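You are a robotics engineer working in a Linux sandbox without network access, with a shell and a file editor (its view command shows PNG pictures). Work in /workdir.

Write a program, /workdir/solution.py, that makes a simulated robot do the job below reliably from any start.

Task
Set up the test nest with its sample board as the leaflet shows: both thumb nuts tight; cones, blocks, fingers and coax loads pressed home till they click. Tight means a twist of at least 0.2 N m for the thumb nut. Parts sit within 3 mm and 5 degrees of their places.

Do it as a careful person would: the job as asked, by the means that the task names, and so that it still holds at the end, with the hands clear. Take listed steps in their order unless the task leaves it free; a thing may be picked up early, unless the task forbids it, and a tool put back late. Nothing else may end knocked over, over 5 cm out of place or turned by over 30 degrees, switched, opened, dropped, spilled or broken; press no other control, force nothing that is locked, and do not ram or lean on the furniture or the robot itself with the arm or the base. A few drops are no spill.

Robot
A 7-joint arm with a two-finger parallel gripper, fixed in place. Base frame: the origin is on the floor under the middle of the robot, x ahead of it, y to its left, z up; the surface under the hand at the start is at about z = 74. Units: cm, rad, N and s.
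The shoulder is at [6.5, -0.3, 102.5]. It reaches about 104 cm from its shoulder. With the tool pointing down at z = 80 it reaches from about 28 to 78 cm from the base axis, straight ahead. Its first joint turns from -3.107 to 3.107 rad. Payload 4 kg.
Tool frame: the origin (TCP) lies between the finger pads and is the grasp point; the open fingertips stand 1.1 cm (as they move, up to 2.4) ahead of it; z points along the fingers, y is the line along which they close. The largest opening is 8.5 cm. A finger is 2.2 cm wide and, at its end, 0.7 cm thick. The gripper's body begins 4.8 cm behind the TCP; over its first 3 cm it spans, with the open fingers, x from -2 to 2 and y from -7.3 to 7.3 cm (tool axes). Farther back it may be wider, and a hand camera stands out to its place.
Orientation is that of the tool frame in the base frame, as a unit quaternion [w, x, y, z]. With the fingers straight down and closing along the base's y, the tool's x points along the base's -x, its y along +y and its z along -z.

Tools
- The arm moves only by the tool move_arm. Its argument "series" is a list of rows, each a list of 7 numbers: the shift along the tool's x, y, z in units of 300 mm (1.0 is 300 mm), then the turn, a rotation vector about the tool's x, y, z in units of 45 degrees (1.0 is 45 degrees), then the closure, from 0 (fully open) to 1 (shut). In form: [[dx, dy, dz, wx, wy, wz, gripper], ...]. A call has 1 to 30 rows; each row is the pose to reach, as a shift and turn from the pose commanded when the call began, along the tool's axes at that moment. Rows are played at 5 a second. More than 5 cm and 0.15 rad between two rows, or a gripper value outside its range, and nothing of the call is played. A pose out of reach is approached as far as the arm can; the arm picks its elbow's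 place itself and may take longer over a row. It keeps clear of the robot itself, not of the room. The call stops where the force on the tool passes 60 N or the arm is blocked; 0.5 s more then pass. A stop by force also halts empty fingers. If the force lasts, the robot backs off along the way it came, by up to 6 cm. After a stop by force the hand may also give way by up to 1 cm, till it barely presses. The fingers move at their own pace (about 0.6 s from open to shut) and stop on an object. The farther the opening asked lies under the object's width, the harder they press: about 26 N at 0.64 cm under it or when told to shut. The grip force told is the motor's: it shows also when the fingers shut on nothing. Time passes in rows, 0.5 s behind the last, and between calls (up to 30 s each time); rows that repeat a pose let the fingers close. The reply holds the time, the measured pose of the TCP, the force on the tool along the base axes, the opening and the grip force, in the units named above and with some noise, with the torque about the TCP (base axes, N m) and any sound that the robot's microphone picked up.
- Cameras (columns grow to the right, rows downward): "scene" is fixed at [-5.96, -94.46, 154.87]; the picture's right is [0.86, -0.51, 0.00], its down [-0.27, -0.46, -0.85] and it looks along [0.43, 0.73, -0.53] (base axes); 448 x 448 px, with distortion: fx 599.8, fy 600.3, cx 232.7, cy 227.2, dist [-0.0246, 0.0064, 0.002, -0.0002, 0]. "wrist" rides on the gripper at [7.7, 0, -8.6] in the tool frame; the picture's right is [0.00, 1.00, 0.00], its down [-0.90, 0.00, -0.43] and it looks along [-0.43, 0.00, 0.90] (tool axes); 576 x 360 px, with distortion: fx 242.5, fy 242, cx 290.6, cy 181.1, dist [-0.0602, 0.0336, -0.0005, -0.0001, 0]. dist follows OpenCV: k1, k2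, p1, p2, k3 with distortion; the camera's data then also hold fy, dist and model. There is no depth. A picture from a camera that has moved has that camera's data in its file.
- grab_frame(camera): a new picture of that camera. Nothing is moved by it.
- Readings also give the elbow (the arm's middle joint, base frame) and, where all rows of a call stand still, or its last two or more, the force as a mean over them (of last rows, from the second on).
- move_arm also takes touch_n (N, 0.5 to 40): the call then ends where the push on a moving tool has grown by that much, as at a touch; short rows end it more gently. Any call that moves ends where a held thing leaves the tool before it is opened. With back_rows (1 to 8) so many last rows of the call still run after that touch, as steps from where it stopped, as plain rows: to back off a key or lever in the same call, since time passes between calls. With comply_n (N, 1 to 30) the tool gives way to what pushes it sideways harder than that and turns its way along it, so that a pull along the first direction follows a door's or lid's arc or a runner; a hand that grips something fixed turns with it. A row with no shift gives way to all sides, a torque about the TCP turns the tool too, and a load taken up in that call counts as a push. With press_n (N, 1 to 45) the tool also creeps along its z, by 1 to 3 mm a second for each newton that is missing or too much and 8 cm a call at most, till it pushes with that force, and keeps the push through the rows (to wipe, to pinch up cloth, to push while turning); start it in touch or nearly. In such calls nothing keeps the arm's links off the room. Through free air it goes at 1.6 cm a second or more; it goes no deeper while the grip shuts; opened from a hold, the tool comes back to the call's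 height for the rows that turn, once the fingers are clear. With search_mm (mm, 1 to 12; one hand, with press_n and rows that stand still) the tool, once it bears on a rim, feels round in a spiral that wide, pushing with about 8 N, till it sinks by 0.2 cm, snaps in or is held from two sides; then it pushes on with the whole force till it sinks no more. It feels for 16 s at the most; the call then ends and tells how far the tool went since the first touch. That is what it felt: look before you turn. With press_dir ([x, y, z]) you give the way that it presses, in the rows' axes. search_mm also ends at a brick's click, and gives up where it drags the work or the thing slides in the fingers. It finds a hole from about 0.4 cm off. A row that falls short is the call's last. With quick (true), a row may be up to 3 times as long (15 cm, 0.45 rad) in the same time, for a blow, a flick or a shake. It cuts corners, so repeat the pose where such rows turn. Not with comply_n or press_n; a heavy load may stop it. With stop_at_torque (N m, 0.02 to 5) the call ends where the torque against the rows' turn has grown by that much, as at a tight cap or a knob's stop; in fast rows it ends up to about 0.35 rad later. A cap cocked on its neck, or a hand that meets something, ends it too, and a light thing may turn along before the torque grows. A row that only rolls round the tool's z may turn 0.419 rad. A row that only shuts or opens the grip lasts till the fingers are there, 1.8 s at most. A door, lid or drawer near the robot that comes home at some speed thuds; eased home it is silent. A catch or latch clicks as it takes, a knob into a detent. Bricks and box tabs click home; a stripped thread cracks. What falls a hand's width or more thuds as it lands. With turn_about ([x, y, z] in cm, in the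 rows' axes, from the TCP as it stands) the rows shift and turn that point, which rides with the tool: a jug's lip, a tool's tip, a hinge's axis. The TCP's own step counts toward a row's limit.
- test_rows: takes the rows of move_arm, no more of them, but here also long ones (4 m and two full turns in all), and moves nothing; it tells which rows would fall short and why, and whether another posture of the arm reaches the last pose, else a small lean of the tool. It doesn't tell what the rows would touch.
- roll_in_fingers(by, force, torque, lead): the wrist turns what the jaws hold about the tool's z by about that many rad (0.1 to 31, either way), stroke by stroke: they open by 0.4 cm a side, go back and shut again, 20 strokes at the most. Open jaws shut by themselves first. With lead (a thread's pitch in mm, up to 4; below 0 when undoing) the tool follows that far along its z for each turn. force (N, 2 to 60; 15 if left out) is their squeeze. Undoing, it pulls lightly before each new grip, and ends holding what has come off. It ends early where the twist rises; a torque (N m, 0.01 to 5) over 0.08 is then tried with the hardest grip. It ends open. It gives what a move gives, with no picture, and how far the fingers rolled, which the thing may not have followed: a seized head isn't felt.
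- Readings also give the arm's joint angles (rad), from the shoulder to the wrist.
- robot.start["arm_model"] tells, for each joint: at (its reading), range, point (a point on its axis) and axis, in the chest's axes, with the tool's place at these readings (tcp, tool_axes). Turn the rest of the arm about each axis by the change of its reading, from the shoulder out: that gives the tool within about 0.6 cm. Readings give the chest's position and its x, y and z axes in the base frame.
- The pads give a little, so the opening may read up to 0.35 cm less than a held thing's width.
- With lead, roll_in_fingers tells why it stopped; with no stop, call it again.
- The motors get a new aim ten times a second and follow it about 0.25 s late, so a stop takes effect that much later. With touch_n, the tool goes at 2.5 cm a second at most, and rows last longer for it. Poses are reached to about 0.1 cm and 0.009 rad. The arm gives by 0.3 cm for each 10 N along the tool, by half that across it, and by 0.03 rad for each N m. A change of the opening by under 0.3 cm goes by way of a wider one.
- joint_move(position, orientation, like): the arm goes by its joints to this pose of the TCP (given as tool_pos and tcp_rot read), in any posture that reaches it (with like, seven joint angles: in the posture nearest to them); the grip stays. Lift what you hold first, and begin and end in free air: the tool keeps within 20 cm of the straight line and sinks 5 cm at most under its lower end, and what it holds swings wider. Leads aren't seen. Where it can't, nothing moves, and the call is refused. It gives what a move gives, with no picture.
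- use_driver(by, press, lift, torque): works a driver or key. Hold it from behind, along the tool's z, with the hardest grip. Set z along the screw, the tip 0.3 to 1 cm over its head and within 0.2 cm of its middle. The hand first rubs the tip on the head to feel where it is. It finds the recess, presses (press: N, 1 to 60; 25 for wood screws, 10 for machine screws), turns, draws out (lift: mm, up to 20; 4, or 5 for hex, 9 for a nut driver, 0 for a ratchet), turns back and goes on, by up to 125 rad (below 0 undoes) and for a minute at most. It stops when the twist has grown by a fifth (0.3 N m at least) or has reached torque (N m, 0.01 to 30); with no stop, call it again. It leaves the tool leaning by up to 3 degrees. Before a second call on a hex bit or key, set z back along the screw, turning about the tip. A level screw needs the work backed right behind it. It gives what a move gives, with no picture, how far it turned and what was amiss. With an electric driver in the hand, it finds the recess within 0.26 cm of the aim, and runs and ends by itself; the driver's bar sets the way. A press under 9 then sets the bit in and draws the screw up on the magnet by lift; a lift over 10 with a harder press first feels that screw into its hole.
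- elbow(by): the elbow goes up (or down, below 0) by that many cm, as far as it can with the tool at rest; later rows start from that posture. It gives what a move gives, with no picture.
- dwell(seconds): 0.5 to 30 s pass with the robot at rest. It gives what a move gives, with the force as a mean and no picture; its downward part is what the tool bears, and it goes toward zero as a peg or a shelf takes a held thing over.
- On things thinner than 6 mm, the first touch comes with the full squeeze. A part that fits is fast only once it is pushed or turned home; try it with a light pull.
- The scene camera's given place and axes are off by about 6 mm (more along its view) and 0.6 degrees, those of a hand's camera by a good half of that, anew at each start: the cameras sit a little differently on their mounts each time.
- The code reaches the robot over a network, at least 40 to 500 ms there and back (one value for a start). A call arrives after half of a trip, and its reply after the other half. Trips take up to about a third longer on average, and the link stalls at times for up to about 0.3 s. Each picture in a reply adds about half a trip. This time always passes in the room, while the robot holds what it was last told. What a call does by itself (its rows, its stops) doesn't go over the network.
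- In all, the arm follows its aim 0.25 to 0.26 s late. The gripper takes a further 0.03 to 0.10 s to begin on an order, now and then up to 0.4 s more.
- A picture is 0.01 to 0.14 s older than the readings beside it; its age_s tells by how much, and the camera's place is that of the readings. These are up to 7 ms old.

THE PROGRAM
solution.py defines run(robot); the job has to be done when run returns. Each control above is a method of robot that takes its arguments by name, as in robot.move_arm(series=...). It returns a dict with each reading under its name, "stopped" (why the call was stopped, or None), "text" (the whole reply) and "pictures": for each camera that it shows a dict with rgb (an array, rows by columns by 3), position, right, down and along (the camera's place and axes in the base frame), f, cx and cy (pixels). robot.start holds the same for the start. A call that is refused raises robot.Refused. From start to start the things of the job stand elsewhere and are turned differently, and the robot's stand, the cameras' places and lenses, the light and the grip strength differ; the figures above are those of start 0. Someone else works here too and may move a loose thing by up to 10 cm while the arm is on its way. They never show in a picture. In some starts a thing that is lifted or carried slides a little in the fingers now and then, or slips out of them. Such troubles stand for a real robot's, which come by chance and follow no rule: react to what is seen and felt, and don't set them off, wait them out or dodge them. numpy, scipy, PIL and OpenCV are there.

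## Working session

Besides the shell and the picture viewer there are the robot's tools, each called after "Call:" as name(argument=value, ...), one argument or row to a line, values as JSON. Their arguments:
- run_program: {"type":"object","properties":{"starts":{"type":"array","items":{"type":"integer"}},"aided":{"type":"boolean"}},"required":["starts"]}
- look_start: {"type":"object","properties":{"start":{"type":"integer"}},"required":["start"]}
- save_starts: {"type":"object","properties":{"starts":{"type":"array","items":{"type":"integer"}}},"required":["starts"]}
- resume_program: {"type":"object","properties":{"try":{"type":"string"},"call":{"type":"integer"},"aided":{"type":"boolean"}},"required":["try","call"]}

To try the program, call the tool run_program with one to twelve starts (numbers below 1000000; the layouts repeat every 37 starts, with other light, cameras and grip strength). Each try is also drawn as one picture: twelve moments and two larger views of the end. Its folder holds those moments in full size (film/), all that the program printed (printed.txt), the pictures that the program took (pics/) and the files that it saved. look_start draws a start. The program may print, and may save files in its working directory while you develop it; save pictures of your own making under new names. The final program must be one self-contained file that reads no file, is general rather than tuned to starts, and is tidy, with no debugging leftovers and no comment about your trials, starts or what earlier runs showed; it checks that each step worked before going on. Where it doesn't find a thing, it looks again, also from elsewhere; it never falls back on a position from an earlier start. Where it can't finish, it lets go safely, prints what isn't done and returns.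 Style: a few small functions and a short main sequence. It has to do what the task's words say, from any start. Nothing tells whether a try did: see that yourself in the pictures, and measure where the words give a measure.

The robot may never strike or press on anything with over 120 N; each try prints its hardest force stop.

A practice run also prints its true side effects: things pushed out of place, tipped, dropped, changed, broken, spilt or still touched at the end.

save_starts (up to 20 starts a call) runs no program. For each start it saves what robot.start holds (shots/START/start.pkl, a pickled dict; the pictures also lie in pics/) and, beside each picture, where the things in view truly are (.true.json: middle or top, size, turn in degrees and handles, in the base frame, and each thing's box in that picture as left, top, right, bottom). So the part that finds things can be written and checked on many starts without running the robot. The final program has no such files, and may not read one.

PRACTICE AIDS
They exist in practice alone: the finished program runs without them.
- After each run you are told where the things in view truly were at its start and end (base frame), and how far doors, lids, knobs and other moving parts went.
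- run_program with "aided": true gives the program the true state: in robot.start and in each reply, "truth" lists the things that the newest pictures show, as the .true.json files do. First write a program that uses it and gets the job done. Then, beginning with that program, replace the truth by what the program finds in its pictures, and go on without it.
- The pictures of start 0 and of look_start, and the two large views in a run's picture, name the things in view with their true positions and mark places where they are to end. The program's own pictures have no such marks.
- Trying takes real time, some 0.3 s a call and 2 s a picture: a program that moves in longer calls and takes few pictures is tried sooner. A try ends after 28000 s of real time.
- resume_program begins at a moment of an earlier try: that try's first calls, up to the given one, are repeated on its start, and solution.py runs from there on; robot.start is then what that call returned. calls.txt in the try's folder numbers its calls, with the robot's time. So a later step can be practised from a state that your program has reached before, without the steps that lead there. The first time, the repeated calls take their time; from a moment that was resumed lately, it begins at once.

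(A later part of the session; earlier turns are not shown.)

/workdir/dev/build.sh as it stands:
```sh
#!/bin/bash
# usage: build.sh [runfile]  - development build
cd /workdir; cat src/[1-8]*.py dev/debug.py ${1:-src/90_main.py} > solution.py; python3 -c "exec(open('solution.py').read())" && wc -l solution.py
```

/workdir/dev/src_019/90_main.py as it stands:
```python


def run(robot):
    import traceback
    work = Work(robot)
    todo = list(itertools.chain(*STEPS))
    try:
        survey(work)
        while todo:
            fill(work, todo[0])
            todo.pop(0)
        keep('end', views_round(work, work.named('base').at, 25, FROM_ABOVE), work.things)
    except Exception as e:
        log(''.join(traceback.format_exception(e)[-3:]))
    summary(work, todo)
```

```bash
cd /workdir && cat src/70_planning.py src/80_job.py
```

```text
# ---------------------------------------------------------------- room for the hand

COLUMN = Thing(Kind('robot', 0, Shape(rods=[rod(7, -5, 36)], step=1), [], []), shift(*SHOULDER[:2], BENCH))


class Room:
    """The things that the hand has to keep clear of, and the tool poses in which a grasp has come to nothing."""

    def __init__(self, things, tried=()):
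        self.things, self.tried = [*things, COLUMN], tried
        self.points = np.vstack([thing.skin for thing in self.things])

    def clearance(self, T, opening, far=1.5):
        """The gap between the hand and the nearest thing, up to far."""
        boxes = hand_boxes(opening)
        local = carry(inv(T), self.points[norm(self.points - carry(T, (0, 0, -14))) < 24 + far])
        gap = far
        for part in boxes[:8], boxes[8:]:
            near = local[((local > part[:, :, 0].min(0) - far) & (local < part[:, :, 1].max(0) + far)).all(1)]
            over = np.abs(near[:, None] - part.mean(2)) - (part[:, :, 1] - part[:, :, 0]) / 2
            gap = min(gap, (norm(np.maximum(over, 0)) + np.minimum(over.max(2), 0)).min(initial=far))
        tips = carry(T, box_corners(boxes[[0, 1, 4, 5]]))
        return min(gap, self.gap(tips, far), carry(T, box_corners(boxes[8:]))[:, 2].min() - BENCH)

    def gap(self, points, far=1.5):
        """The gap between some points and the nearest thing, up to far."""
        middle = points.mean(0)
        reach = norm(points - middle).max() + far
        return min([far] + [thing.distance(points).min() for thing in self.things
                            if norm(thing.at - middle) < thing.shape.radius + reach])


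def box_corners(boxes):
    return np.vstack([boxes[:, range(3), sides] for sides in itertools.product((0, 1), repeat=3)])


def lowest_fingertip(T, opening):
    return carry(T, box_corners(hand_boxes(opening)[:8]))[:, 2].min()


def raised(T, z):
    """The joint angles for a pose lifted to a height, and drawn in or out as far as the arm needs; or None."""
    outward = unit((T[:3, 3] - SHOULDER) * (1, 1, 0))
    for radial in 0, -1, -2, 2, -4, 4, -7, 7, -11, -16, -22:
        q = joints_for(shift(radial * outward + (z - T[2, 3]) * Z) @ T, [0.05 * (radial == 0)] * 6 + [1])
        if q is not None:
            return q
    return None


def route(start, goal, room, opening, load=()):
    """Rows that lead up, across and down clear of all things; load holds the points of a held thing."""
    def gap(T, headroom=0.0, far=2.5):
        points = carry(T, load) if len(load) else np.zeros((0, 3))
        below = min(points[:, 2].min(initial=np.inf), lowest_fingertip(T, opening)) - BENCH
        return min(room.clearance(T, opening, far), room.gap(points, far) if len(load) else far, below - headroom)

    ends = min(gap(start), gap(goal)) - 0.1
    for lift in 0, 3, 6, 9, 13, 18, 24, 31:
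        height = max(start[2, 3], goal[2, 3]) + lift
        q0, q1 = raised(start, height), raised(goal, height)
        if q0 is None or q1 is None:
            continue
        A, B = pose_for(q0), pose_for(q1)
        count = int(max(np.abs(q1 - q0).max() / 0.13, apart(A, B)[0] / 4)) + 2
        while True:
            across = [pose_for(q) for q in np.linspace(q0, q1, count)]
            if all(len(steps_between(*pair)) == 1 for pair in itertools.pairwise(across)):
                break
            count += 1
        up, down = (steps_between(*leg) if apart(*leg)[0] > 0.01 else [] for leg in ((start, A), (B, goal)))
        needed = min(2.4, 0.4 * apart(start, goal)[0] + 8 * apart(start, goal)[1])
        headroom = 3.5 * (apart(start, goal)[0] > 12)
        if all(gap(T, headroom) > needed for T in across) and all(gap(T) > min(ends, 1) for T in up + down):
            return up, across[1:], down
    return None


# ---------------------------------------------------------------- ways to take a thing and to leave it

@dataclass(eq=False)
class Grip:
    """Two opposite faces or lines of a thing: the frame's y crosses them, half gives their extent in x and z.

    The fingertips stay above floor; fits tells whether the thing can be put into its seat like that.
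    """
    frame: np.ndarray
    width: float
    half: tuple
    floor: float = -9.0
    fits: bool = True


@dataclass(eq=False)
class Plan:
    """A grasp (the tool's pose in the thing's frame), and the thing's poses where it is taken and left."""
    grasp: np.ndarray
    width: float
    opening: float
    source: np.ndarray
    cost: float
    target: np.ndarray = None
    short: float = 0.0
    staging: bool = False
    failures: int = 0


def across(z0, z1, width, floor=-9.0):
    return Grip(shift(0, 0, (z0 + z1) / 2), width, (0, (z1 - z0) / 2), floor)


def endwise(z0, z1):
    return Grip(shift(0, 0, (z0 + z1) / 2) @ turn(HALF / 2 * X), z1 - z0, (0.05, 0.05), fits=False)


GRIPS = {CONE: [across(0.4, 2.7, 1.4, 0.35), across(1.3, 2.5, 1.4, 0.35), endwise(-1, 3.8)],
         BLOCK: [Grip(shift(0, 0, 1.5), 2.8, (0.9, 0.6), 0.85),
                 Grip(shift(0, 0, 1.06), 2.8, (0.7, 0.8), fits=False),
                 Grip(shift(0, 0, 1.06) @ SIDEWAYS, 1.8, (0.8, 0.8), fits=False)],
         BOARD: [Grip(shift(-1.4, 0, 0.5) @ spin, 3.2, (0.8, 0.2), 0.24) for spin in (UPRIGHT, SIDEWAYS)],
         SLEEVE: [across(2.5, 5, 2.18, 2.2), endwise(0, 5)],
         PLATE: [Grip(shift(0, 0, 0.4), 5.02, (0.8, 0.4), -0.5)],
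         NUT: [across(0.55, 1.5, 2.76, 0.3)],
         FINGER: [across(0, 1.37, 1.38, -1.2), endwise(-2.9, 1.37)],
         LOAD: [across(0.2, 1.05, 1.44, 0.15), replace(across(1.2, 2.33, 1.23), fits=False), endwise(0, 2.33)]}
OFFSETS = np.array(list(itertools.product(np.arange(-1.2, 1.21, 0.1), [0], np.arange(-0.3, 2.01, 0.05))))
CONTACT = np.array(list(itertools.product(np.linspace(-1, 1, 5), [0], np.linspace(-1, 1, 9))))
ANY_PITCH = range(-165, 181, 15)
FINGERTIP_GAP, RELEASE_GAP = 0.1, 0.35
# Tweaks of a grasp for tight places: a shift along the pads, a rise over the bench, a skew about the upright.
PLAIN = [(0, 0, 0)]
SHIFTED = [(-0.5, 0, 0), (0.5, 0, 0), (-0.8, 0, 0), (0.8, 0, 0), (0, 0.3, 0)]
SKEWED = [(side, rise, skew) for skew in (-0.25, 0.25, -0.5, 0.5) for side, rise, _ in PLAIN + SHIFTED[2:]]


def spins(kind):
    return [turn(angle * Z) for angle in np.arange(0, FULL - 1e-6, kind.period or FULL / 24)]


def is_upright(T):
    return T[2, 2] > 0.85


def is_steep(tool):
    return tool[2, 2] < -0.45 and abs(tool[2, 1]) < 0.45


def levelled(thing):
    """A thing's pose; a round one that does not stand is turned about its axis till its y is level."""
    T = thing.pose
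    return T if thing.kind.period or abs(T[2, 2]) > 0.97 else T @ turn(heading(T[2]) * Z)


def reachable(*poses):
    return all(joints_for(T) is not None for T in poses)


def seat_in_pads(grip, attitude, side, floors):
    """Shifts the tool till its pads cover a grip best; gives the grasp and the share that is covered.

    The fingertips stay above the floors, each an upward direction in the thing's frame and a height along it.
    """
    offsets = OFFSETS[np.abs(OFFSETS[:, 0] - side) < 0.05] if side else OFFSETS
    frame = grip.frame @ attitude
    tips = carry(frame, offsets[:, None] + [(a, b * (grip.width / 2 + 1.2), 0) for a, b in corners(1.1, 1)])
    offsets = offsets[np.all([(tips @ up).min(1) > height - 1e-6 for up, height in floors], 0)]
    if not len(offsets):
        return frame, 0.0
    x, _, z = np.moveaxis(CONTACT * (grip.half[0], 0, grip.half[1]) @ attitude[:3, :3] - offsets[:, None], 2, 0)
    cover = (np.clip((1.05 - np.abs(x)) / 0.25, 0, 1) * np.clip((-z - 0.05) / 0.25, 0, 1)).mean(1)
    best = np.argmax(cover - 0.08 * np.abs(offsets[:, 0]) - 0.03 * np.abs(offsets[:, 2] - 0.9))
    return frame @ shift(offsets[best] - fingertip(grip.width) * Z), cover[best]


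def floor_ahead(shape, grip, pointing, rest):
    """The floor that the fingertips will meet in the nest, or where the thing is put down in a given rest."""
    if rest is None or shape is BOARD:
        return Z, grip.floor
    up = rest[2, :3]
    if abs(up[2]) < 0.5:
        up = -unit(pointing * (np.abs(up) if shape is BLOCK else (1, 1, 0)))
    return up, (shape.skin @ up).min() + FINGERTIP_GAP


def ways_to_take(thing, room, pitches, rest=None, tweaks=PLAIN):
    """Yields plans for taking a thing to its seat or to a rest, with the tool at one of these angles to its grip."""
    grips = [grip for grip in GRIPS[thing.shape] if grip.fits or rest is not None]
    pitches = [pitch for pitch in pitches if pitch >= 0 or thing.kind.period]
    for grip, spin, pitch, roll, (side, rise, skew) in itertools.product(
            grips, spins(thing.kind), np.radians(pitches), (0, HALF), tweaks):
        source = turn(skew * Z, carry(thing.pose, grip.frame[:3, 3])) @ levelled(thing) @ spin
        attitude = turn(pitch * Y) @ DOWN @ turn(roll * Z)
        tool, pointing = source @ grip.frame @ attitude, (grip.frame @ attitude)[:3, 2]
        if not is_steep(tool) or tool[2, 0] < -0.45:
            continue
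        ahead = floor_ahead(thing.shape, grip, pointing, rest)
        if pointing @ ahead[0] > -0.45 or joints_for(backed(tool, 1.5), 0.1) is None:
            continue
        bench = source[2, :3], BENCH + FINGERTIP_GAP + rise - source[2, 3]
        grasp, cover = seat_in_pads(grip, attitude, side, [bench, ahead])
        tool = source @ grasp
        if cover < (0.4 if rest is None else 0.25) or not reachable(tool, backed(tool, 6), lifted(tool, 2)):
            continue
        skin = carry(inv(tool), thing.skin)
        span = 2 * np.abs(skin[np.abs(skin[:, 0]) < 1.2, 1]).max() if skew else grip.width
        awkward = 2 * abs(skew) + 3 * abs(tool[2, 1]) * (abs(source[2, 2]) < 0.5) + 1.5 * (1 + tool[2, 2])
        awkward += 0.5 * (not thing.kind.period and not grip.fits)
        awkward += sum(np.less(apart(tool, T), (0.6, 0.5)).all() for T in room.tried)
        for gap in 0.55, 0.3:
            free = min(room.clearance(backed(tool, by), span + 2 * gap) for by in (0, 2, 6))
            if free > 0.12:
                cost = 1 - cover + 0.25 / free + 2 * (0.55 - gap) + awkward
                yield Plan(grasp, grip.width, span + 2 * gap, source, cost)
                break


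def ways_to_leave(plan, kind, goal, floor, stroke, room):
    """Yields (cost, target, short) for each way of bringing a held thing down to a goal over a given stroke."""
    opening = plan.width + 2 * RELEASE_GAP
    for spin in spins(kind):
        tool = goal @ spin @ plan.grasp
        if not is_steep(tool):
            continue
        short = max(0.0, floor + FINGERTIP_GAP - lowest_fingertip(tool, opening))
        tool = lifted(tool, short)
        if short < 1.4 and reachable(tool, lifted(tool, stroke + 2), backed(tool, 3)):
            free = min(room.clearance(lifted(tool, 0.15), plan.width),
                       *(room.clearance(T, opening) for T in (lifted(tool, 0.15), lifted(tool, 2), backed(tool, 2))))
            if free > 0.12:
                strain = np.abs(joints_for(tool)[[4, 6]]) @ (0.1, 0.05)
                yield 0.25 / free + 1.5 * (1 + tool[2, 2]) + short + strain, goal @ spin, short


def best_plan(takes, kind, goal, floor, stroke, room):
    """The cheapest of the plans that can also leave the thing at a goal, or None."""
    leaves, best = {}, None
    for plan in sorted(takes, key=lambda plan: plan.cost):
        key = plan.grasp.round(2).tobytes()
        if key not in leaves and len(leaves) < 12:
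            leaves[key] = list(ways_to_leave(plan, kind, goal, floor, stroke, room))
        first = joints_for(plan.source @ plan.grasp)
        for cost, target, short in leaves.get(key, ()):
            cost += plan.cost + 0.04 * abs(joints_for(lifted(target @ plan.grasp, short))[6] - first[6])
            if best is None or cost < best.cost:
                best = replace(plan, cost=cost, target=target, short=short)
    return best


@dataclass(eq=False)
class Seat:
    """Where a part belongs on its host, how far above that it first meets the nest, and whether it clicks home."""
    kind: Kind
    host: str
    pose: np.ndarray
    stroke: float
    clicks: bool = False


def plan_fitting(thing, seat, goal, room):
    """A plan that takes a thing straight to its seat, or None."""
    pitches = [0] if is_upright(thing.pose) else [] if thing.shape is NUT else [-45, -30, 30, 45]
    floor = goal[2, 3] if thing.shape is FINGER else BENCH
    for tweaks in [PLAIN] if thing.shape is NUT else [PLAIN, SHIFTED[:2]]:
        plan = best_plan(ways_to_take(thing, room, pitches, None, tweaks), thing.kind, goal, floor, seat.stroke, room)
        if plan and plan.cost < 5:
            return plan
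    return None


def free_spots(kind, room, outline, near):
    """Places on the bench within easy reach that have room all round, the best first."""
    cells = np.array(list(itertools.product(*[np.arange(-70, 70, 3.0)] * 2, [0]))) + (*SHOULDER[:2], BENCH)
    reach = norm((cells - SHOULDER)[:, :2])
    cells = cells[(reach > 34) & (reach < 66)]
    edge = np.array([cv2.pointPolygonTest(outline.astype(np.float32), tuple(cell[:2]), True) for cell in cells])
    free = np.minimum(cKDTree(room.points[:, :2]).query(cells[:, :2])[0], edge) - kind.shape.radius
    worth = np.minimum(free, 8) - 0.04 * norm(cells - near) - 0.1 * np.abs(norm((cells - SHOULDER)[:, :2]) - 54)
    spots = []
    for k in np.argsort(-worth):
        if free[k] > 1.5 and len(spots) < 4 and all(norm(cells[k] - spot) > 10 for spot in spots):
            spots.append(cells[k])
    return spots


def stagings(thing, room, rest, spots, tweaks=PLAIN):
    """Yields plans that put a thing down in a given rest; one that lies is left pointing across the arm."""
    takes = list(ways_to_take(thing, room, ANY_PITCH, rest, tweaks))
    yaws = np.radians([100, -100, 125, -125, 75, -75] if thing.kind.period or abs(rest[2, 2]) < 0.5 else [0])
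    for spot, yaw in itertools.product(spots if takes else (), yaws):
        stage = shift(spot) @ turn((heading(spot - SHOULDER) + yaw) * Z) @ rest
        plan = best_plan(takes, thing.kind, stage, BENCH, 1, room)
        if plan and plan.short < 0.3:
            yield replace(plan, staging=True)


def plan_staging(thing, seat, goal, room, outline):
    """A plan that puts a thing down where the next grasp can fit it, or at least turn it further upright; or None."""
    rests = [rest for rest in attitudes(thing.kind) if thing.shape not in (CONE, FINGER) or abs(rest[2, 2]) < 0.5]
    rests = rests[:1] + [rest for rest in rests[1:] if rest[2, 2] > thing.pose[2, 2] - 0.5]
    spots = free_spots(thing.kind, room, outline, goal[:3, 3])
    for tweaks, rest in itertools.product((PLAIN, SHIFTED, SKEWED), rests):
        for plan in stagings(thing, room, rest, spots, tweaks):
            staged = Thing(thing.kind, plan.target)
            onward = (stagings(staged, room, other, spots) for other in rests if other[2, 2] > rest[2, 2] + 0.5)
            if plan_fitting(staged, seat, goal, room) or any(itertools.chain(*onward)):
                return plan
    return None


# ---------------------------------------------------------------- the bench as it is known

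def seats(name, places, z, stroke, clicks=False, host='base'):
    return [Seat(KINDS[name], host, shift(x, y, z), stroke, clicks) for x, y in places]


STEPS = [seats('cone', CONE_HOLES, DECK, 1.0, True),
         [seat for paint, x in POCKETS.items() for seat in seats(paint + ' block', [(x, 0)], DECK, 0.6, True)],
         seats('board', [(0, 0)], BOARD_SEAT, 1.1),
         seats('sleeve', POSTS, DECK, POST_TOP - DECK),
         seats('plate', [(0, 0)], PLATE_SEAT, POST_TOP - PLATE_SEAT),
         seats('nut', POSTS, PLATE_TOP, POST_TOP - PLATE_TOP),
         seats('finger', FINGER_HOLES, PLATE_TOP - PLATE_SEAT, 2.9, True, 'plate'),
         seats('load', JACKS, 3.65, 0.95, True)]
OVERHEAD = 105.0
ARCS = [((40, 0.38, 0.5), (60, 0.4, 0.38)), ((52, 0.15, 0.4), (66, 0.55, 0.3))]
ALL_ROUND = [(-2.4, 0), (-1.2, 0.25), (0, 0), (1.2, 0.25), (2.4, 0), (0, 0.6)]
FROM_ABOVE = [(0, 0.35), (-1.1, 0.2), (1.1, 0.2), (0, 0.8), (-0.5, 0.6), (0.5, 0.6), (0, 0), (0, 1.1)]


def radial_pose(azimuth, radius, tilt, z=OVERHEAD):
    """The tool at a radius from the shoulder's axis, with the camera outward and the fingers tilted outward."""
    return shift(*SHOULDER[:2], 0) @ turn(azimuth * Z) @ shift(radius, 0, z) @ turn(-tilt * Y) @ DOWN


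class Work:
    """The arm, what is known of the bench, and the thing in the hand."""

    def __init__(self, robot):
        self.arm, self.azimuths = Arm(robot), bench_azimuths(robot.start['pictures']['scene'])
        self.things, self.outline, self.tried = [], None, []
        self.held, self.plan = None, None

    def named(self, name):
        return next((thing for thing in self.things if thing.kind.name == name), None)

    def others(self, thing=None):
        return [other for other in self.things if other is not thing and other is not self.held]

    def room(self, thing=None):
        return Room(self.others(thing), self.tried)

    def lacking(self, kind):
        return kind.count - sum(thing.kind is kind for thing in self.things)

    def goal(self, seat):
        return self.named(seat.host).pose @ seat.pose

    def load(self):
        """The points of the held thing in the tool frame."""
        return carry(inv(self.plan.grasp), self.held.shape.skin) if self.held else np.zeros((0, 3))

    def look(self):
        view = self.arm.look()
        return view.without([carry(view.tool, self.load())], 3)

    def route(self, goal):
        return route(self.arm.aim, goal, self.room(), self.arm.opening, self.load()[::3])

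    def travel(self, goal):
        """Takes the tool to a pose in free air."""
        arm, legs = self.arm, self.route(goal)
        if legs is None:
            raise Mishap('no way leads there')
        up, over, down = legs
        change = joints_for(over[-1], 1) - arm.joints
        if abs(change[2]) + 0.3 * abs(change[6]) < 0.45:
            arrived = arm.play(up + over + down)
        else:
            stops = np.linspace(-1, len(over) - 1, int(abs(change[0]) / 1.2) + 2).round().astype(int)[1:]
            arrived = (arm.play(up) and all(arm.swing(over[k], joints_for(over[k], 1)) for k in stops)
                       and arm.play(down))
        if not arrived:
            raise Mishap(f'the arm was stopped on its way ({arm.stopped})')

    def place(self, thing, pose):
        """Notes a thing's new pose; the parts that are fitted go with the base."""
        move = pose @ inv(thing.pose)
        for other in self.things:
            if other is thing or (other.done and thing.shape is BASE):
                other.pose = move @ other.pose


def bench_azimuths(picture):
    """The range of directions from the shoulder in which the scene camera shows the bench."""
    scene = View(picture, camera_pose(picture))
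    pixels = np.argwhere(has_paint(scene.paints, 'bench'))[::7, ::-1]
    points = scene.on_level(pixels, BENCH) - SHOULDER
    return np.percentile(heading(points[norm(points[:, :2]) < 90].T), [1.5, 98.5])


def overview(work, arcs):
    """Pictures of the whole bench from arcs overhead, each given by its radius, tilt and step."""
    arm = work.arm
    ends = sorted(work.azimuths, key=lambda end: abs(end - heading(arm.pose[:3, 3] - SHOULDER)))
    poses = []
    for radius, tilt, step in arcs:
        poses += [radial_pose(azimuth, radius, tilt) for azimuth in spread(*ends, step)]
        ends.reverse()
    if work.things:
        work.travel(poses[0])
    else:
        arm.line(lifted(arm.aim, max(0, OVERHEAD - arm.aim[2, 3])))
        arm.swing(poses[0], joints_for(poses[0], 0.2))
    views = []
    for pose in poses:
        arm.line(pose)
        views.append(work.look())
    return views


def views_round(work, point, distance, sides=FROM_ABOVE, count=3):
    """Pictures of a point from some of the given sides, each a yaw (0 has the camera outward) and a tilt."""
    views, room = [], work.room()
    for yaw, tilt in sides:
        attitude = turn((heading(point - SHOULDER) + yaw) * Z) @ turn(-tilt * Y) @ DOWN
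        camera = attitude @ work.arm.mount
        poses = (shift(point - (distance + more) * camera[:3, 2] - camera[:3, 3]) @ attitude for more in (0, 4, 8))
        pose = next((T for T in poses if reachable(T) and room.clearance(T, work.arm.opening, 5) > 4), None)
        if len(views) < count and pose is not None and work.route(pose):
            work.travel(pose)
            views.append(work.look())
    return views


def find_nest(work, views):
    """Finds the nest's base and the leaflet, and sets the hand camera right by the base."""
    arm, kind = work.arm, KINDS['base']
    guesses = guesses_for(kind, Chart(views, work.outline, 0.6), [])
    fits = [settle(kind, T, views, []) for T in guesses[:2]]
    if fits:
        base = max(fits, key=merit)
        arm.mount = calibrate([base], views, arm.mount)
        work.things = [base for base in [settle(kind, base.pose, views, [])] if base.score > SEEN]
    if work.things:
        work.things += search(KINDS['leaflet'], 1, views, work.outline, work.things)
        views += views_round(work, work.things[0].at, 27, ALL_ROUND, 6)
        arm.mount = calibrate(work.things[:1], views, arm.mount)


def survey(work):
    """Finds the things on the bench, from a second set of places if the first does not show them all."""
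    views = []
    for arcs in ARCS:
        views += overview(work, arcs)
        work.outline = bench_outline(views)
        if not work.things:
            find_nest(work, views)
        for kind in filter(work.lacking, KINDS.values()) if work.things else ():
            work.things += search(kind, work.lacking(kind), views, work.outline, work.things)
        log('survey', len(views), work.arm.mount[:3, 3], min((round(t.score, 2), t.kind.name) for t in work.things), [k.name for k in KINDS.values() if work.lacking(k)], time.process_time())
        keep('survey', views, work.things)
        if not any(map(work.lacking, KINDS.values())):
            return
    if not work.things:
        raise Hopeless('the nest is not to be seen')


def seek(work, kind, near, others):
    """Looks for a thing round a place, then all over the bench, and makes sure from close by; gives it, or None."""
    views, guess = [], None
    for arcs in [None] * (near is not None) + ARCS:
        views += overview(work, arcs) if arcs else views_round(work, near, 32)
        for _ in range(3 * bool(views)):
            found = search(kind, 1, views, work.outline, others, fallen=True)
            log('  seek', kind.name, len(views), [(t.score, t.at, t.pose[2, 2], t.askew) for t in found], time.process_time(), truth(kind))
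            keep('seek', views, work.things + found)
            if not found:
                break
            if guess and norm(found[0].at - guess.at) < 3:
                return found[0]
            guess = found[0]
            views += views_round(work, guess.at, 21 + guess.shape.radius / 2, FROM_ABOVE[1:])
    return None


def find_part(work, thing):
    """Looks for a part that is not where it was; it is struck off till it is found."""
    work.things.remove(thing)
    found = seek(work, thing.kind, np.r_[thing.at[:2], BENCH], work.others())
    work.things += [found] if found else []


def follow_nest(work):
    """Looks for the nest after it has been moved."""
    base = work.named('base')
    found = seek(work, base.kind, base.at, [other for other in work.others(base) if not other.done])
    if not found:
        raise Hopeless('the nest is not to be seen')
    work.place(base, found.pose)
```

```bash
cd /workdir && cat src/85_handling.py src/90_main.py dev/debug.py
```

```text
# ---------------------------------------------------------------- taking a part and putting it down

def confirm(work, thing, views, enough=SEEN):
    """Fits a thing anew in close pictures; tells whether it is still where it was."""
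    slack = ASKEW if len(views) > 1 else RESTING
    found = refit(thing.kind, [thing.pose], views, slack, screens_near(thing.at, work.others(thing)))
    log('  see', thing.kind.name, len(views), found.score, found.at - thing.at, apart(found.pose, thing.pose)[1] * 57.3)
    keep('see', views, work.things)
    if found.score > SEEN and not (thing.done and thing.shape is SLEEVE):
        work.place(thing, found.pose)
    return found.score > enough


def close_in(work, thing, plan):
    """Brings the open fingers round a thing, looking at it on the way; tells whether the plan still holds."""
    arm, planned = work.arm, thing.pose
    hold = inv(planned) @ plan.source @ plan.grasp
    arm.grip(plan.opening + 2)
    views = views_round(work, thing.at, 22, FROM_ABOVE[1:], 2) if thing.askew or thing.shape is BOARD else []
    work.tried.append(planned @ hold)
    work.travel(backed(planned @ hold, 6))
    there = confirm(work, thing, [work.look(), *views])
    if there and np.greater(apart(planned @ hold, thing.pose @ hold), (0.8, 0.15)).any():
        return False
    if there:
        arm.grip(plan.opening)
        arm.home_in(backed(thing.pose @ hold, 4.5))
        there = arm.line(backed(thing.pose @ hold, 0.4), 0.5, touch_n=4) and confirm(work, thing, [work.look()], 0.15)
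    if not there:
        log('  note not there', arm.stopped)
        arm.line(backed(planned @ hold, 6), 1.0)
        find_part(work, thing)
        return False
    arm.home_in(thing.pose @ hold)
    plan.source = thing.pose @ inv(planned) @ plan.source
    return True


def take(work, thing, plan):
    """Grips a thing and lifts it; tells whether it is in the hand."""
    arm = work.arm
    if not close_in(work, thing, plan):
        return False
    arm.grip(0)
    plan.grasp = plan.grasp @ shift((inv(plan.source @ plan.grasp) @ arm.pose)[:3, 3] * (1, 0, 1))
    work.held, work.plan = thing, plan
    log('  gripped', arm.opening, plan.width, (inv(plan.source @ plan.grasp) @ arm.pose)[:3, 3], arm.force)
    if abs(arm.opening - plan.width) < 0.4 and arm.lift(2):
        return True
    log('  note not lifted', arm.stopped, arm.force)
    let_go(work)
    thing.askew = True
    return False


def let_go(work):
    """Opens the fingers a little and draws them back."""
    arm = work.arm
    work.held.pose = arm.pose @ inv(work.plan.grasp)
    arm.grip(max(work.plan.width, arm.opening) + 2 * RELEASE_GAP)
    work.held = None
    arm.retreat(3)


def check_hold(work):
    """Sees how the held thing sits in the fingers, and corrects the grasp if it has slid."""
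    thing, plan = work.held, work.plan
    if work.arm.opening < 0.4:
        raise Mishap(f'the {thing.kind.name} has slipped out')
    view = work.arm.look()
    expected = view.tool @ inv(plan.grasp)
    seen, score = fit(thing.shape, expected, [view], IN_FINGERS, axes=view.tool[:3, :3])
    slide = norm(view.project(carry(seen, thing.shape.skin)) - view.project(carry(expected, thing.shape.skin))).max()
    log('  hold', score, slide, (carry(seen, thing.shape.middle) - carry(expected, thing.shape.middle)) @ view.tool[:3, :3], rotvec(seen @ inv(expected)) @ view.tool[:3, :3] * 57.3, work.arm.opening)
    keep('hold', [view], [Thing(thing.kind, expected), Thing(thing.kind, seen)])
    if slide > 3 and score > 0.3:
        plan.grasp = inv(seen) @ view.tool


def put_down(work, target, stroke):
    """Lowers the held thing over a stroke till it is borne, and lets go."""
    arm, thing = work.arm, work.held
    work.travel(lifted(target @ work.plan.grasp, stroke + 1.5))
    check_hold(work)
    arm.home_in(lifted(target @ work.plan.grasp, stroke))
    arm.bear(4, stroke + 0.5)
    log('  put', arm.pose[:3, 3] - (target @ work.plan.grasp)[:3, 3], arm.force)
    let_go(work)
    thing.pose, thing.askew = target, False


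def put_back(work):
    """Puts the held thing down where it was taken from."""
    put_down(work, work.plan.source, 3.3)


def loose(work, kind):
    """The parts of a kind that are still to be fitted, only those on the nest if any lie there."""
    if not any(thing.kind is kind and not thing.done for thing in work.things):
        found = seek(work, kind, None, work.others())
        if not found:
            raise Hopeless(f'no {kind.name} is to be seen')
        work.things.append(found)
    things = [thing for thing in work.things if thing.kind is kind and not thing.done]
    return [thing for thing in things if borne(thing.at, DECK, [work.named('base')])] or things


def fetch(work, seat):
    """Takes a part for a seat, or else moves one to where it can be taken; tells whether one is in the hand."""
    goal, things = work.goal(seat), loose(work, seat.kind)
    direct = [(thing, plan) for thing in things if (plan := plan_fitting(thing, seat, goal, work.room(thing)))]
    if direct:
        thing, plan = min(direct, key=lambda pair: pair[1].cost)
        log(seat.kind.name, 'direct', plan.cost, plan.short, 'pitch', np.degrees(np.arccos(-plan.grasp[2, 2])), clock(work.arm), time.process_time())
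        return take(work, thing, plan)
    for thing in things:
        plan = plan_staging(thing, seat, goal, work.room(thing), work.outline)
        if plan:
            log(seat.kind.name, 'staging', plan.cost, plan.short, 'up', plan.source[2, 2], plan.target[2, 2], clock(work.arm), time.process_time())
            if take(work, thing, plan):
                put_down(work, plan.target, plan.short + 1)
            return False
    raise Hopeless(f'there is no way to take the {seat.kind.name}')


# ---------------------------------------------------------------- fitting a part

def line_up(work, seat):
    """Holds the part just over its seat, after a fresh look at both."""
    arm, plan, host = work.arm, work.plan, work.named(seat.host)
    target = inv(host.pose) @ plan.target
    hover = lifted(plan.target @ plan.grasp, seat.stroke + 1.5)
    views = views_round(work, host.at, 22, count=1) if hover[2, 0] < -0.3 else []
    there = bool(views) and confirm(work, host, views)
    work.travel(hover)
    check_hold(work)
    if not (there or confirm(work, host, [work.look()])):
        follow_nest(work)
        plan.target = host.pose @ target
        raise Mishap('the nest has been moved')
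    plan.target = host.pose @ target
    if not arm.home_in(lifted(plan.target @ plan.grasp, seat.stroke + 0.3)):
        raise Mishap(f'the arm was stopped over the nest ({arm.stopped})')


def proud(work):
    """How far the held part stands above its seat."""
    return work.arm.pose[2, 3] - (work.plan.target @ work.plan.grasp)[2, 3]


def enter(work, seat):
    """Lowers the part into its seat with a light push, feeling for the way in if it bears on a rim."""
    arm = work.arm
    arm.bear(5, seat.stroke + 0.8)
    state(work, 'bear')
    if proud(work) > min(seat.stroke - 0.25, 3):
        arm.press(8, 1.6, search_mm=5)
        state(work, 'search')
    if arm.opening < work.plan.width - 0.5 or proud(work) > seat.stroke - 0.25:
        raise Mishap(f'the {seat.kind.name} did not go in')


def press_till_click(work, clicks, forces):
    """Pushes harder and harder till a click is heard, then eases off; tells whether it came."""
    arm = work.arm
    for force in forces:
        if arm.clicks == clicks:
            arm.press(force, 1.6)
            state(work, f'press {force}')
    arm.press(2, 1.2)
    return arm.clicks > clicks


def push_on_top(work, thing, seat, clicks):
    """Pushes on a part with the shut fingertips; tells whether it clicks, or else sits as low as it should."""
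    arm = work.arm
    top, along = carry(thing.pose, TOPS[thing.shape]) + fingertip(0) * Z, heading(work.named('base').pose[:, 0])
    poses = [shift(top) @ turn((along + k * HALF / 2) * Z) @ DOWN for k in range(4)]
    poses = [T for T in poses if reachable(T, lifted(T, 3)) and work.room(thing).clearance(T, 0) > -0.05]
    if not poses:
        return False
    T = min(poses, key=lambda T: abs(joints_for(T)[6] - arm.joints[6]))
    arm.grip(0)
    work.travel(lifted(T, 3))
    arm.home_in(lifted(T, 2))
    arm.bear(5, 2.5)
    home = press_till_click(work, clicks, (20, 32, 44)) if seat.clicks else abs(arm.pose[2, 3] - T[2, 3]) < 0.2
    log('  top', arm.pose[:3, 3] - T[:3, 3], arm.force, home)
    arm.retreat(3)
    return home


def tighten(work):
    """Runs the held nut down its post; tells whether it has taken the full twist."""
    arm = work.arm
    for _ in range(6):
        arm.note(arm.robot.roll_in_fingers(by=31, force=20, torque=NUT_TORQUE, lead=THREAD_PITCH_MM))
        arm.aim = arm.pose
        state(work, 'roll')
        if arm.stopped:
            return 'torque asked' in arm.stopped
    return False


def fit_part(work, seat):
    """Fits the held part into its seat, and makes sure that it is home."""
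    thing, plan, clicks = work.held, work.plan, work.arm.clicks
    line_up(work, seat)
    enter(work, seat)
    if seat.clicks:
        home = plan.grasp[2, 2] < -0.95 and plan.short == 0 and press_till_click(work, clicks, (20,))
    else:
        home = tighten(work) if thing.shape is NUT else abs(proud(work)) < 0.2
    let_go(work)
    thing.pose, thing.askew, thing.done = plan.target, False, True
    if thing.shape is SLEEVE:
        thing.done = confirm(work, thing, [work.look()], 0.2)
    elif thing.shape is NUT:
        thing.done = home and push_on_top(work, thing, seat, clicks)
    else:
        thing.done = home or push_on_top(work, thing, seat, clicks)
    if not thing.done:
        thing.askew = True
        raise Mishap(f'the {seat.kind.name} did not go home')


def recover(work):
    """Draws the hand clear after a mishap; looks for a part that has slipped out, puts back one that will not go in."""
    arm, thing = work.arm, work.held
    arm.aim = arm.pose
    if not thing:
        arm.retreat(3 * (arm.pose[2, 3] < BENCH + 18))
        return
    arm.grip(0)
    if arm.opening < 0.4:
        let_go(work)
        find_part(work, thing)
        return
    work.plan.failures += 1
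    arm.lift(2)
    if work.plan.failures > 2 or work.plan.staging:
        put_back(work)


def fill(work, seat):
    """Gets a part into a seat, trying again after mishaps."""
    work.tried, troubled = [], False
    for _ in range(16):
        try:
            if troubled:
                recover(work)
                troubled = False
            if work.held or fetch(work, seat):
                return fit_part(work, seat)
        except (Mishap, work.arm.robot.Refused) as mishap:
            log('MISHAP', mishap, clock(work.arm), work.arm.pose[:3, 3], work.arm.opening)
            keep('mishap', [work.arm.look()], work.things)
            troubled = True
    raise Hopeless(f'the {seat.kind.name} could not be fitted')


def stand_clear(work):
    """Puts back what is still held, and raises the hand well over the bench."""
    arm = work.arm
    arm.aim = arm.pose
    try:
        if work.held:
            put_back(work)
    except (Mishap, arm.robot.Refused):
        arm.bear(4, arm.pose[2, 3] - BENCH)
        let_go(work)
    arm.line(lifted(arm.aim, max(0, OVERHEAD - arm.aim[2, 3])), 2.0)


# ---------------------------------------------------------------- the job

def run(robot):
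    work, todo = Work(robot), list(itertools.chain(*STEPS))
    try:
        survey(work)
        while todo:
            fill(work, todo[0])
            todo.pop(0)
        print('The test nest is set up.')
    except (Hopeless, Mishap, robot.Refused) as trouble:
        log('Hopeless', trouble)
        print(f'Stopped, since {trouble}. Not fitted:', ', '.join(seat.kind.name for seat in todo))
    stand_clear(work)
    summary(work, todo)


import pickle, time, os
np.set_printoptions(precision=2, suppress=True, linewidth=250)
_LOG, _N = [], [0, 0]
def log(*a):
    line = ' '.join(str('%.2f' % x if isinstance(x, (float, np.floating)) else x) for x in a)
    _LOG.append(line); open('log.txt', 'a').write(line + '\n')
def keep(name, views, things):
    _N[0] += 1; log('  [%03d_%s]' % (_N[0], name))
    pickle.dump(dict(views=[{k: v for k, v in view.__dict__.items() if k not in ('tones', 'paints')} for view in views],
                     things=[(t.kind.name, t.pose, t.score, t.askew, t.done) for t in things]), open('%03d_%s.pkl' % (_N[0], name), 'wb'))
def sounds(arm):
    return [line[:110] for line in arm.text.split('\n') if not line.startswith(('time', 'tool_pos', 'tcp_rot', 'wrist_f', 'moment', 'grip', 'joint', 'elbow', 'chest', 'mean f'))]
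def clock(arm): return 't=' + arm.text.split('\n')[0].split()[-1]
def trace(arm):
    open('trace.txt', 'a').write(' | '.join(l for l in arm.text.split('\n') if not l.startswith(('chest', 'elbow', 'joints allow'))) + '\n')
def summary(work, todo):
    bad = [l[:70] for l in _LOG if l.startswith(('MISHAP', '  File', 'Hopeless'))]
    print('left', len(todo), todo[0].kind.name if todo else '', 'cpu', round(time.process_time()), 'seeks', sum('seek ' in l for l in _LOG), len(bad), bad[:3], _LOG[-1][-150:] if todo else '')
def state(work, label):
    arm = work.arm
    log('  ' + label, arm.pose[:3, 3] - (work.plan.target @ work.plan.grasp)[:3, 3], arm.force, arm.opening, sounds(arm))
_TRUTH = []
def truth(kind):
    word = kind.name.split()[-1]
    return 'TRUE', [(t['centre'], t.get('tilt')) for t in _TRUTH if word in t['name']]
_init = Arm.__init__
def _init2(self, robot):
    grab = robot.grab_frame
    class R:
        def __getattr__(s, n): return getattr(robot, n)
        def grab_frame(s, **k):
            r = grab(**k); new = r.get('truth') or []
            new = new['things'] if isinstance(new, dict) else new
            names = {t['name'] for t in new}
            _TRUTH[:] = new + [t for t in _TRUTH if t['name'] not in names]
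            return r
    _init(self, R())
Arm.__init__ = _init2
```

```bash
cd /workdir && dev/build.sh && python3 dev/sum.py 020 13 14 | cut -c1-230 | head -120
```

```text
1683 solution.py
== start 13
[cone direct 0.58 t=136.6]  search [-0.3 0.18 0.45] [ 0.1 -0.4 0.3] 1.37 [went: [-0.37, 0.13, -0.58]', 'it sank and bears again, or is held from two sides; the co 
[blue block direct t=358.9] MISHAP dropped t=373.6 [49.03 8.87 82.78] 5.98 [034_mishap]
  seek blue block 3 [(0.71, array([49.38, 8.67, 78.8 ]), 0.91, True)] 147.82 ('TRUE', [([44.9, 11.3, 78.7], 0), ([47.0, 10.0, 78.7], 0), [035_seek]
  seek blue block 6 [(0.67, array([49.27, 8.75, 79.13]), -0.65, True)] 184.81 ('TRUE', [([44.9, 11.3, 78.7], 0), ([47.0, 10.0, 78.7], 0) [036_seek]
[blue block direct t=552.5]  search [-0.02 -0.09 0.67] [ 0.2 -1.7 9.5] 2.79 [went: [-0.05, -0.08, -0.03]'] 
 MISHAP the blue block did not go in t=588.8 [49.15 8.7 81.27] 2.79 [047_mishap]
  search [-0.02 -0.05 0.68] [ 1. -1.4 6.1] 2.79 [went: [-0.07, -0.08, -0.02]'] 
 MISHAP the blue block did not go in t=613.2 [49.15 8.71 81.28] 2.79 [050_mishap]
  hold 0.60 4.04 [ 0.35 0.01 -0.41] [ 0. -5.25 -0.01] 2.79 [051_hold]
  search [ 0.82 -0.65 1.16] [ 2.9 3.2 10.9] 2.79 [went: [0.76, -0.64, -0.12]'] 
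 MISHAP the blue block did not go in t=637.9 [49.56 8.4 81.31] 2.79 [053_mishap]
  hold 0.71 3.36 [-0.12 0. 0.35] [ 0. -2.31 0. ] 2.79 [054_hold]
[blue block direct t=653.7]  hold 0.79 3.48 [ 0.29 0. -0.29] [ 0.06 -3.66 -0.09] 2.82 [057_hold]
  search [ 0.91 -0.4 1.06] [ 1.4 -1.1 7.4] 2.82 [went: [0.79, -0.4, -0.1]'] 
 MISHAP the blue block did not go in t=705.8 [49.75 8.56 81.41] 2.82 [059_mishap]
  hold 0.66 3.86 [ 0.29 0.01 -0.4 ] [-0.01 -6.23 -0.01] 2.82 [060_hold]
  search [ 0.57 -0.33 0.85] [0.7 0.7 1.1] 2.82 [went: [0.39, -0.24, -0.75]', 'it sank and bears again, or is held from two sides; the co 
 MISHAP the blue block did not go in t=722.7 [49.03 8.86 80.7 ] 2.82 [062_mishap]
  hold 0.68 11.79 [-0.37 0. -0.03] [ 0.01 -14.82 0.01] 2.82 [063_hold]
  search [-0.25 0.09 1.07] [-1.6 3.2 7.4] 2.82 [went: [-0.28, 0.15, 0.0]', 'heard: pop'] 
 MISHAP the blue block did not go in t=747.9 [48.28 9.26 80.8 ] 2.82 [065_mishap]
[blue block direct t=771.2]  hold 0.75 4.01 [ 0.3 0. -0.35] [-0.02 -5.74 0.03] 2.81 [069_hold]
  search [ 0.88 -0.39 1.13] [-1.4 1.3 7.8] 2.81 [went: [0.73, -0.38, -0.11]'] 
 MISHAP the blue block did not go in t=816.3 [49.67 8.6 81.34] 2.81 [071_mishap]
  search [ 0.23 -0.13 1.04] [ 1.6 -2.9 7.6] 2.81 [went: [-0.02, -0.03, -0.02]'] 
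 MISHAP the blue block did not go in t=841.1 [49.04 8.84 81.25] 2.81 [074_mishap]
  search [ 0.48 -0.39 1.11] [5.1 3.5 6.7] 2.81 [went: [0.35, -0.42, -0.13]'] 
 MISHAP the blue block did not go in t=865.6 [49.3 8.58 81.32] 2.81 [077_mishap]
[blue block direct t=879.0]  search [ 0.05 -0.1 0.68] [ 4. -1. 6.1] 2.80 [went: [-0.07, -0.09, 0.0]'] 
 MISHAP the blue block did not go in t=931.0 [49.2 8.66 81.36] 2.80 [083_mishap]
  search [ 0.04 -0.15 0.72] [-1.2 -0.2 1.6] 2.80 [went: [-0.05, -0.16, 0.03]', 'it sank and bears again, or is held from two sides; the  
 MISHAP the blue block did not go in t=946.2 [49.24 8.63 81.4 ] 2.80 [086_mishap]
  search [-0.08 -0.22 0.72] [ 9.3 11. 5.6] 2.80 [went: [-0.17, -0.22, 0.05]'] 
 MISHAP the blue block did not go in t=970.5 [49.11 8.54 81.4 ] 2.80 [089_mishap]
  hold 0.92 3.42 [ 0.2 0. -0.32] [-0. -6.99 -0. ] 2.80 [090_hold]
[blue block direct t=991.4]  search [-0.11 -0.2 0.73] [ 6.8 11.7 7. ] 2.77 [went: [-0.15, -0.22, 0.05]'] 
 MISHAP the blue block did not go in t=1035.4 [49.05 8.58 81.37] 2.77 [095_mishap]
  hold 0.68 3.64 [ 0.14 0. -0.12] [-0.02 -5.42 0.02] 2.77 [096_hold]
== start 14
[cone direct 0.57 t=210.6] MISHAP dropped t=239.3 [62.88 -2.77 89.2 ] 6.00 [012_mishap]
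  seek cone 3 [(0.80, array([63.87, 14.25, 74.7 ]), -6.83, False)] 108.05 ('TRUE', [([63.9, 14.2, 74.7], 90), ([62.4, -10.9, 78.8], 0),  [013_seek]
  seek cone 6 [(0.44, array([ 45.8 , -11.79, 79.5 ]), -0.78, True)] 136.82 ('TRUE', [([63.9, 14.2, 74.7], 90), ([62.4, -10.9, 78.8], 0), [014_seek]
  seek cone 9 [(0.75, array([63.88, 14.21, 74.7 ]), -9.47, False)] 144.58 ('TRUE', [([63.9, 14.2, 74.7], 90), ([62.4, -10.9, 78.8], 0),  [015_seek]
  seek cone 24 [(0.80, array([63.87, 14.19, 74.7 ]), -9.48, False)] 154.45 ('TRUE', [([63.9, 14.2, 74.7], 90), ([62.4, -10.9, 78.8], 0), [016_seek]
[cone direct 2.16 t=507.1]  search [-0.2 0.14 0.36] [-0.1 0. 0.4] 1.38 [went: [-0.25, 0.14, -0.59]', 'it sank and bears again, or is held from two sides; the comm 
[yellow block direct t=573.6] MISHAP dropped t=596.0 [60.45 -8.66 82.74] 5.96 [030_mishap]
  seek yellow block 3 [(0.78, array([65.14, -3.96, 78.3 ]), -1.95, False)] 179.48 ('TRUE', [([65.4, -4.1, 78.3], 90), ([35.4, 15.6, 75.3 [031_seek]
  seek yellow block 6 [(0.71, array([65.13, -3.97, 78.3 ]), -1.67, False)] 192.48 ('TRUE', [([65.4, -4.1, 78.3], 90), ([35.4, 15.6, 75.3 [032_seek]
[yellow block staging t=712.7] MISHAP it found no way there; nothing moved t=742.0 [66.75 22.16 82.1 ] 2.81 [038_mishap]
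[yellow block staging t=758.0] MISHAP it found no way there; nothing moved t=774.4 [66.82 22.17 81.82] 2.80 [042_mishap]
[yellow block staging t=790.2] MISHAP it found no way there; nothing moved t=806.2 [66.87 22.14 82.1 ] 2.82 [046_mishap]
[yellow block staging t=822.0] MISHAP it found no way there; nothing moved t=838.5 [66.71 22.19 81.93] 2.80 [050_mishap]
[yellow block staging t=854.3] MISHAP it found no way there; nothing moved t=870.6 [67. 22.08 81.98] 2.78 [054_mishap]
[yellow block staging t=886.7] MISHAP it found no way there; nothing moved t=903.7 [66.75 22.35 82. ] 2.82 [058_mishap]
[yellow block staging t=919.5] MISHAP it found no way there; nothing moved t=936.1 [66.98 22.19 82.07] 2.81 [062_mishap]
[yellow block staging t=951.9] MISHAP it found no way there; nothing moved t=968.6 [66.85 21.94 82.02] 2.78 [066_mishap]
[yellow block staging t=984.7] MISHAP it found no way there; nothing moved t=1001.1 [66.95 22.1 82.12] 2.84 [070_mishap]
[yellow block staging t=1017.3] MISHAP it found no way there; nothing moved t=1033.9 [66.84 22.07 82.2 ] 2.78 [074_mishap]
[yellow block staging t=1049.9] MISHAP it found no way there; nothing moved t=1066.7 [66.73 21.77 82.14] 2.78 [078_mishap]
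[yellow block staging t=1085.1] MISHAP it found no way there; nothing moved t=1101.6 [66.9 22.07 81.97] 2.79 [082_mishap]
[yellow block staging t=1117.5] MISHAP it found no way there; nothing moved t=1135.1 [66.66 21.95 82.18] 2.77 [086_mishap]
[yellow block staging t=1151.4] MISHAP it found no way there; nothing moved t=1167.7 [66.79 21.96 81.98] 2.82 [090_mishap]
```

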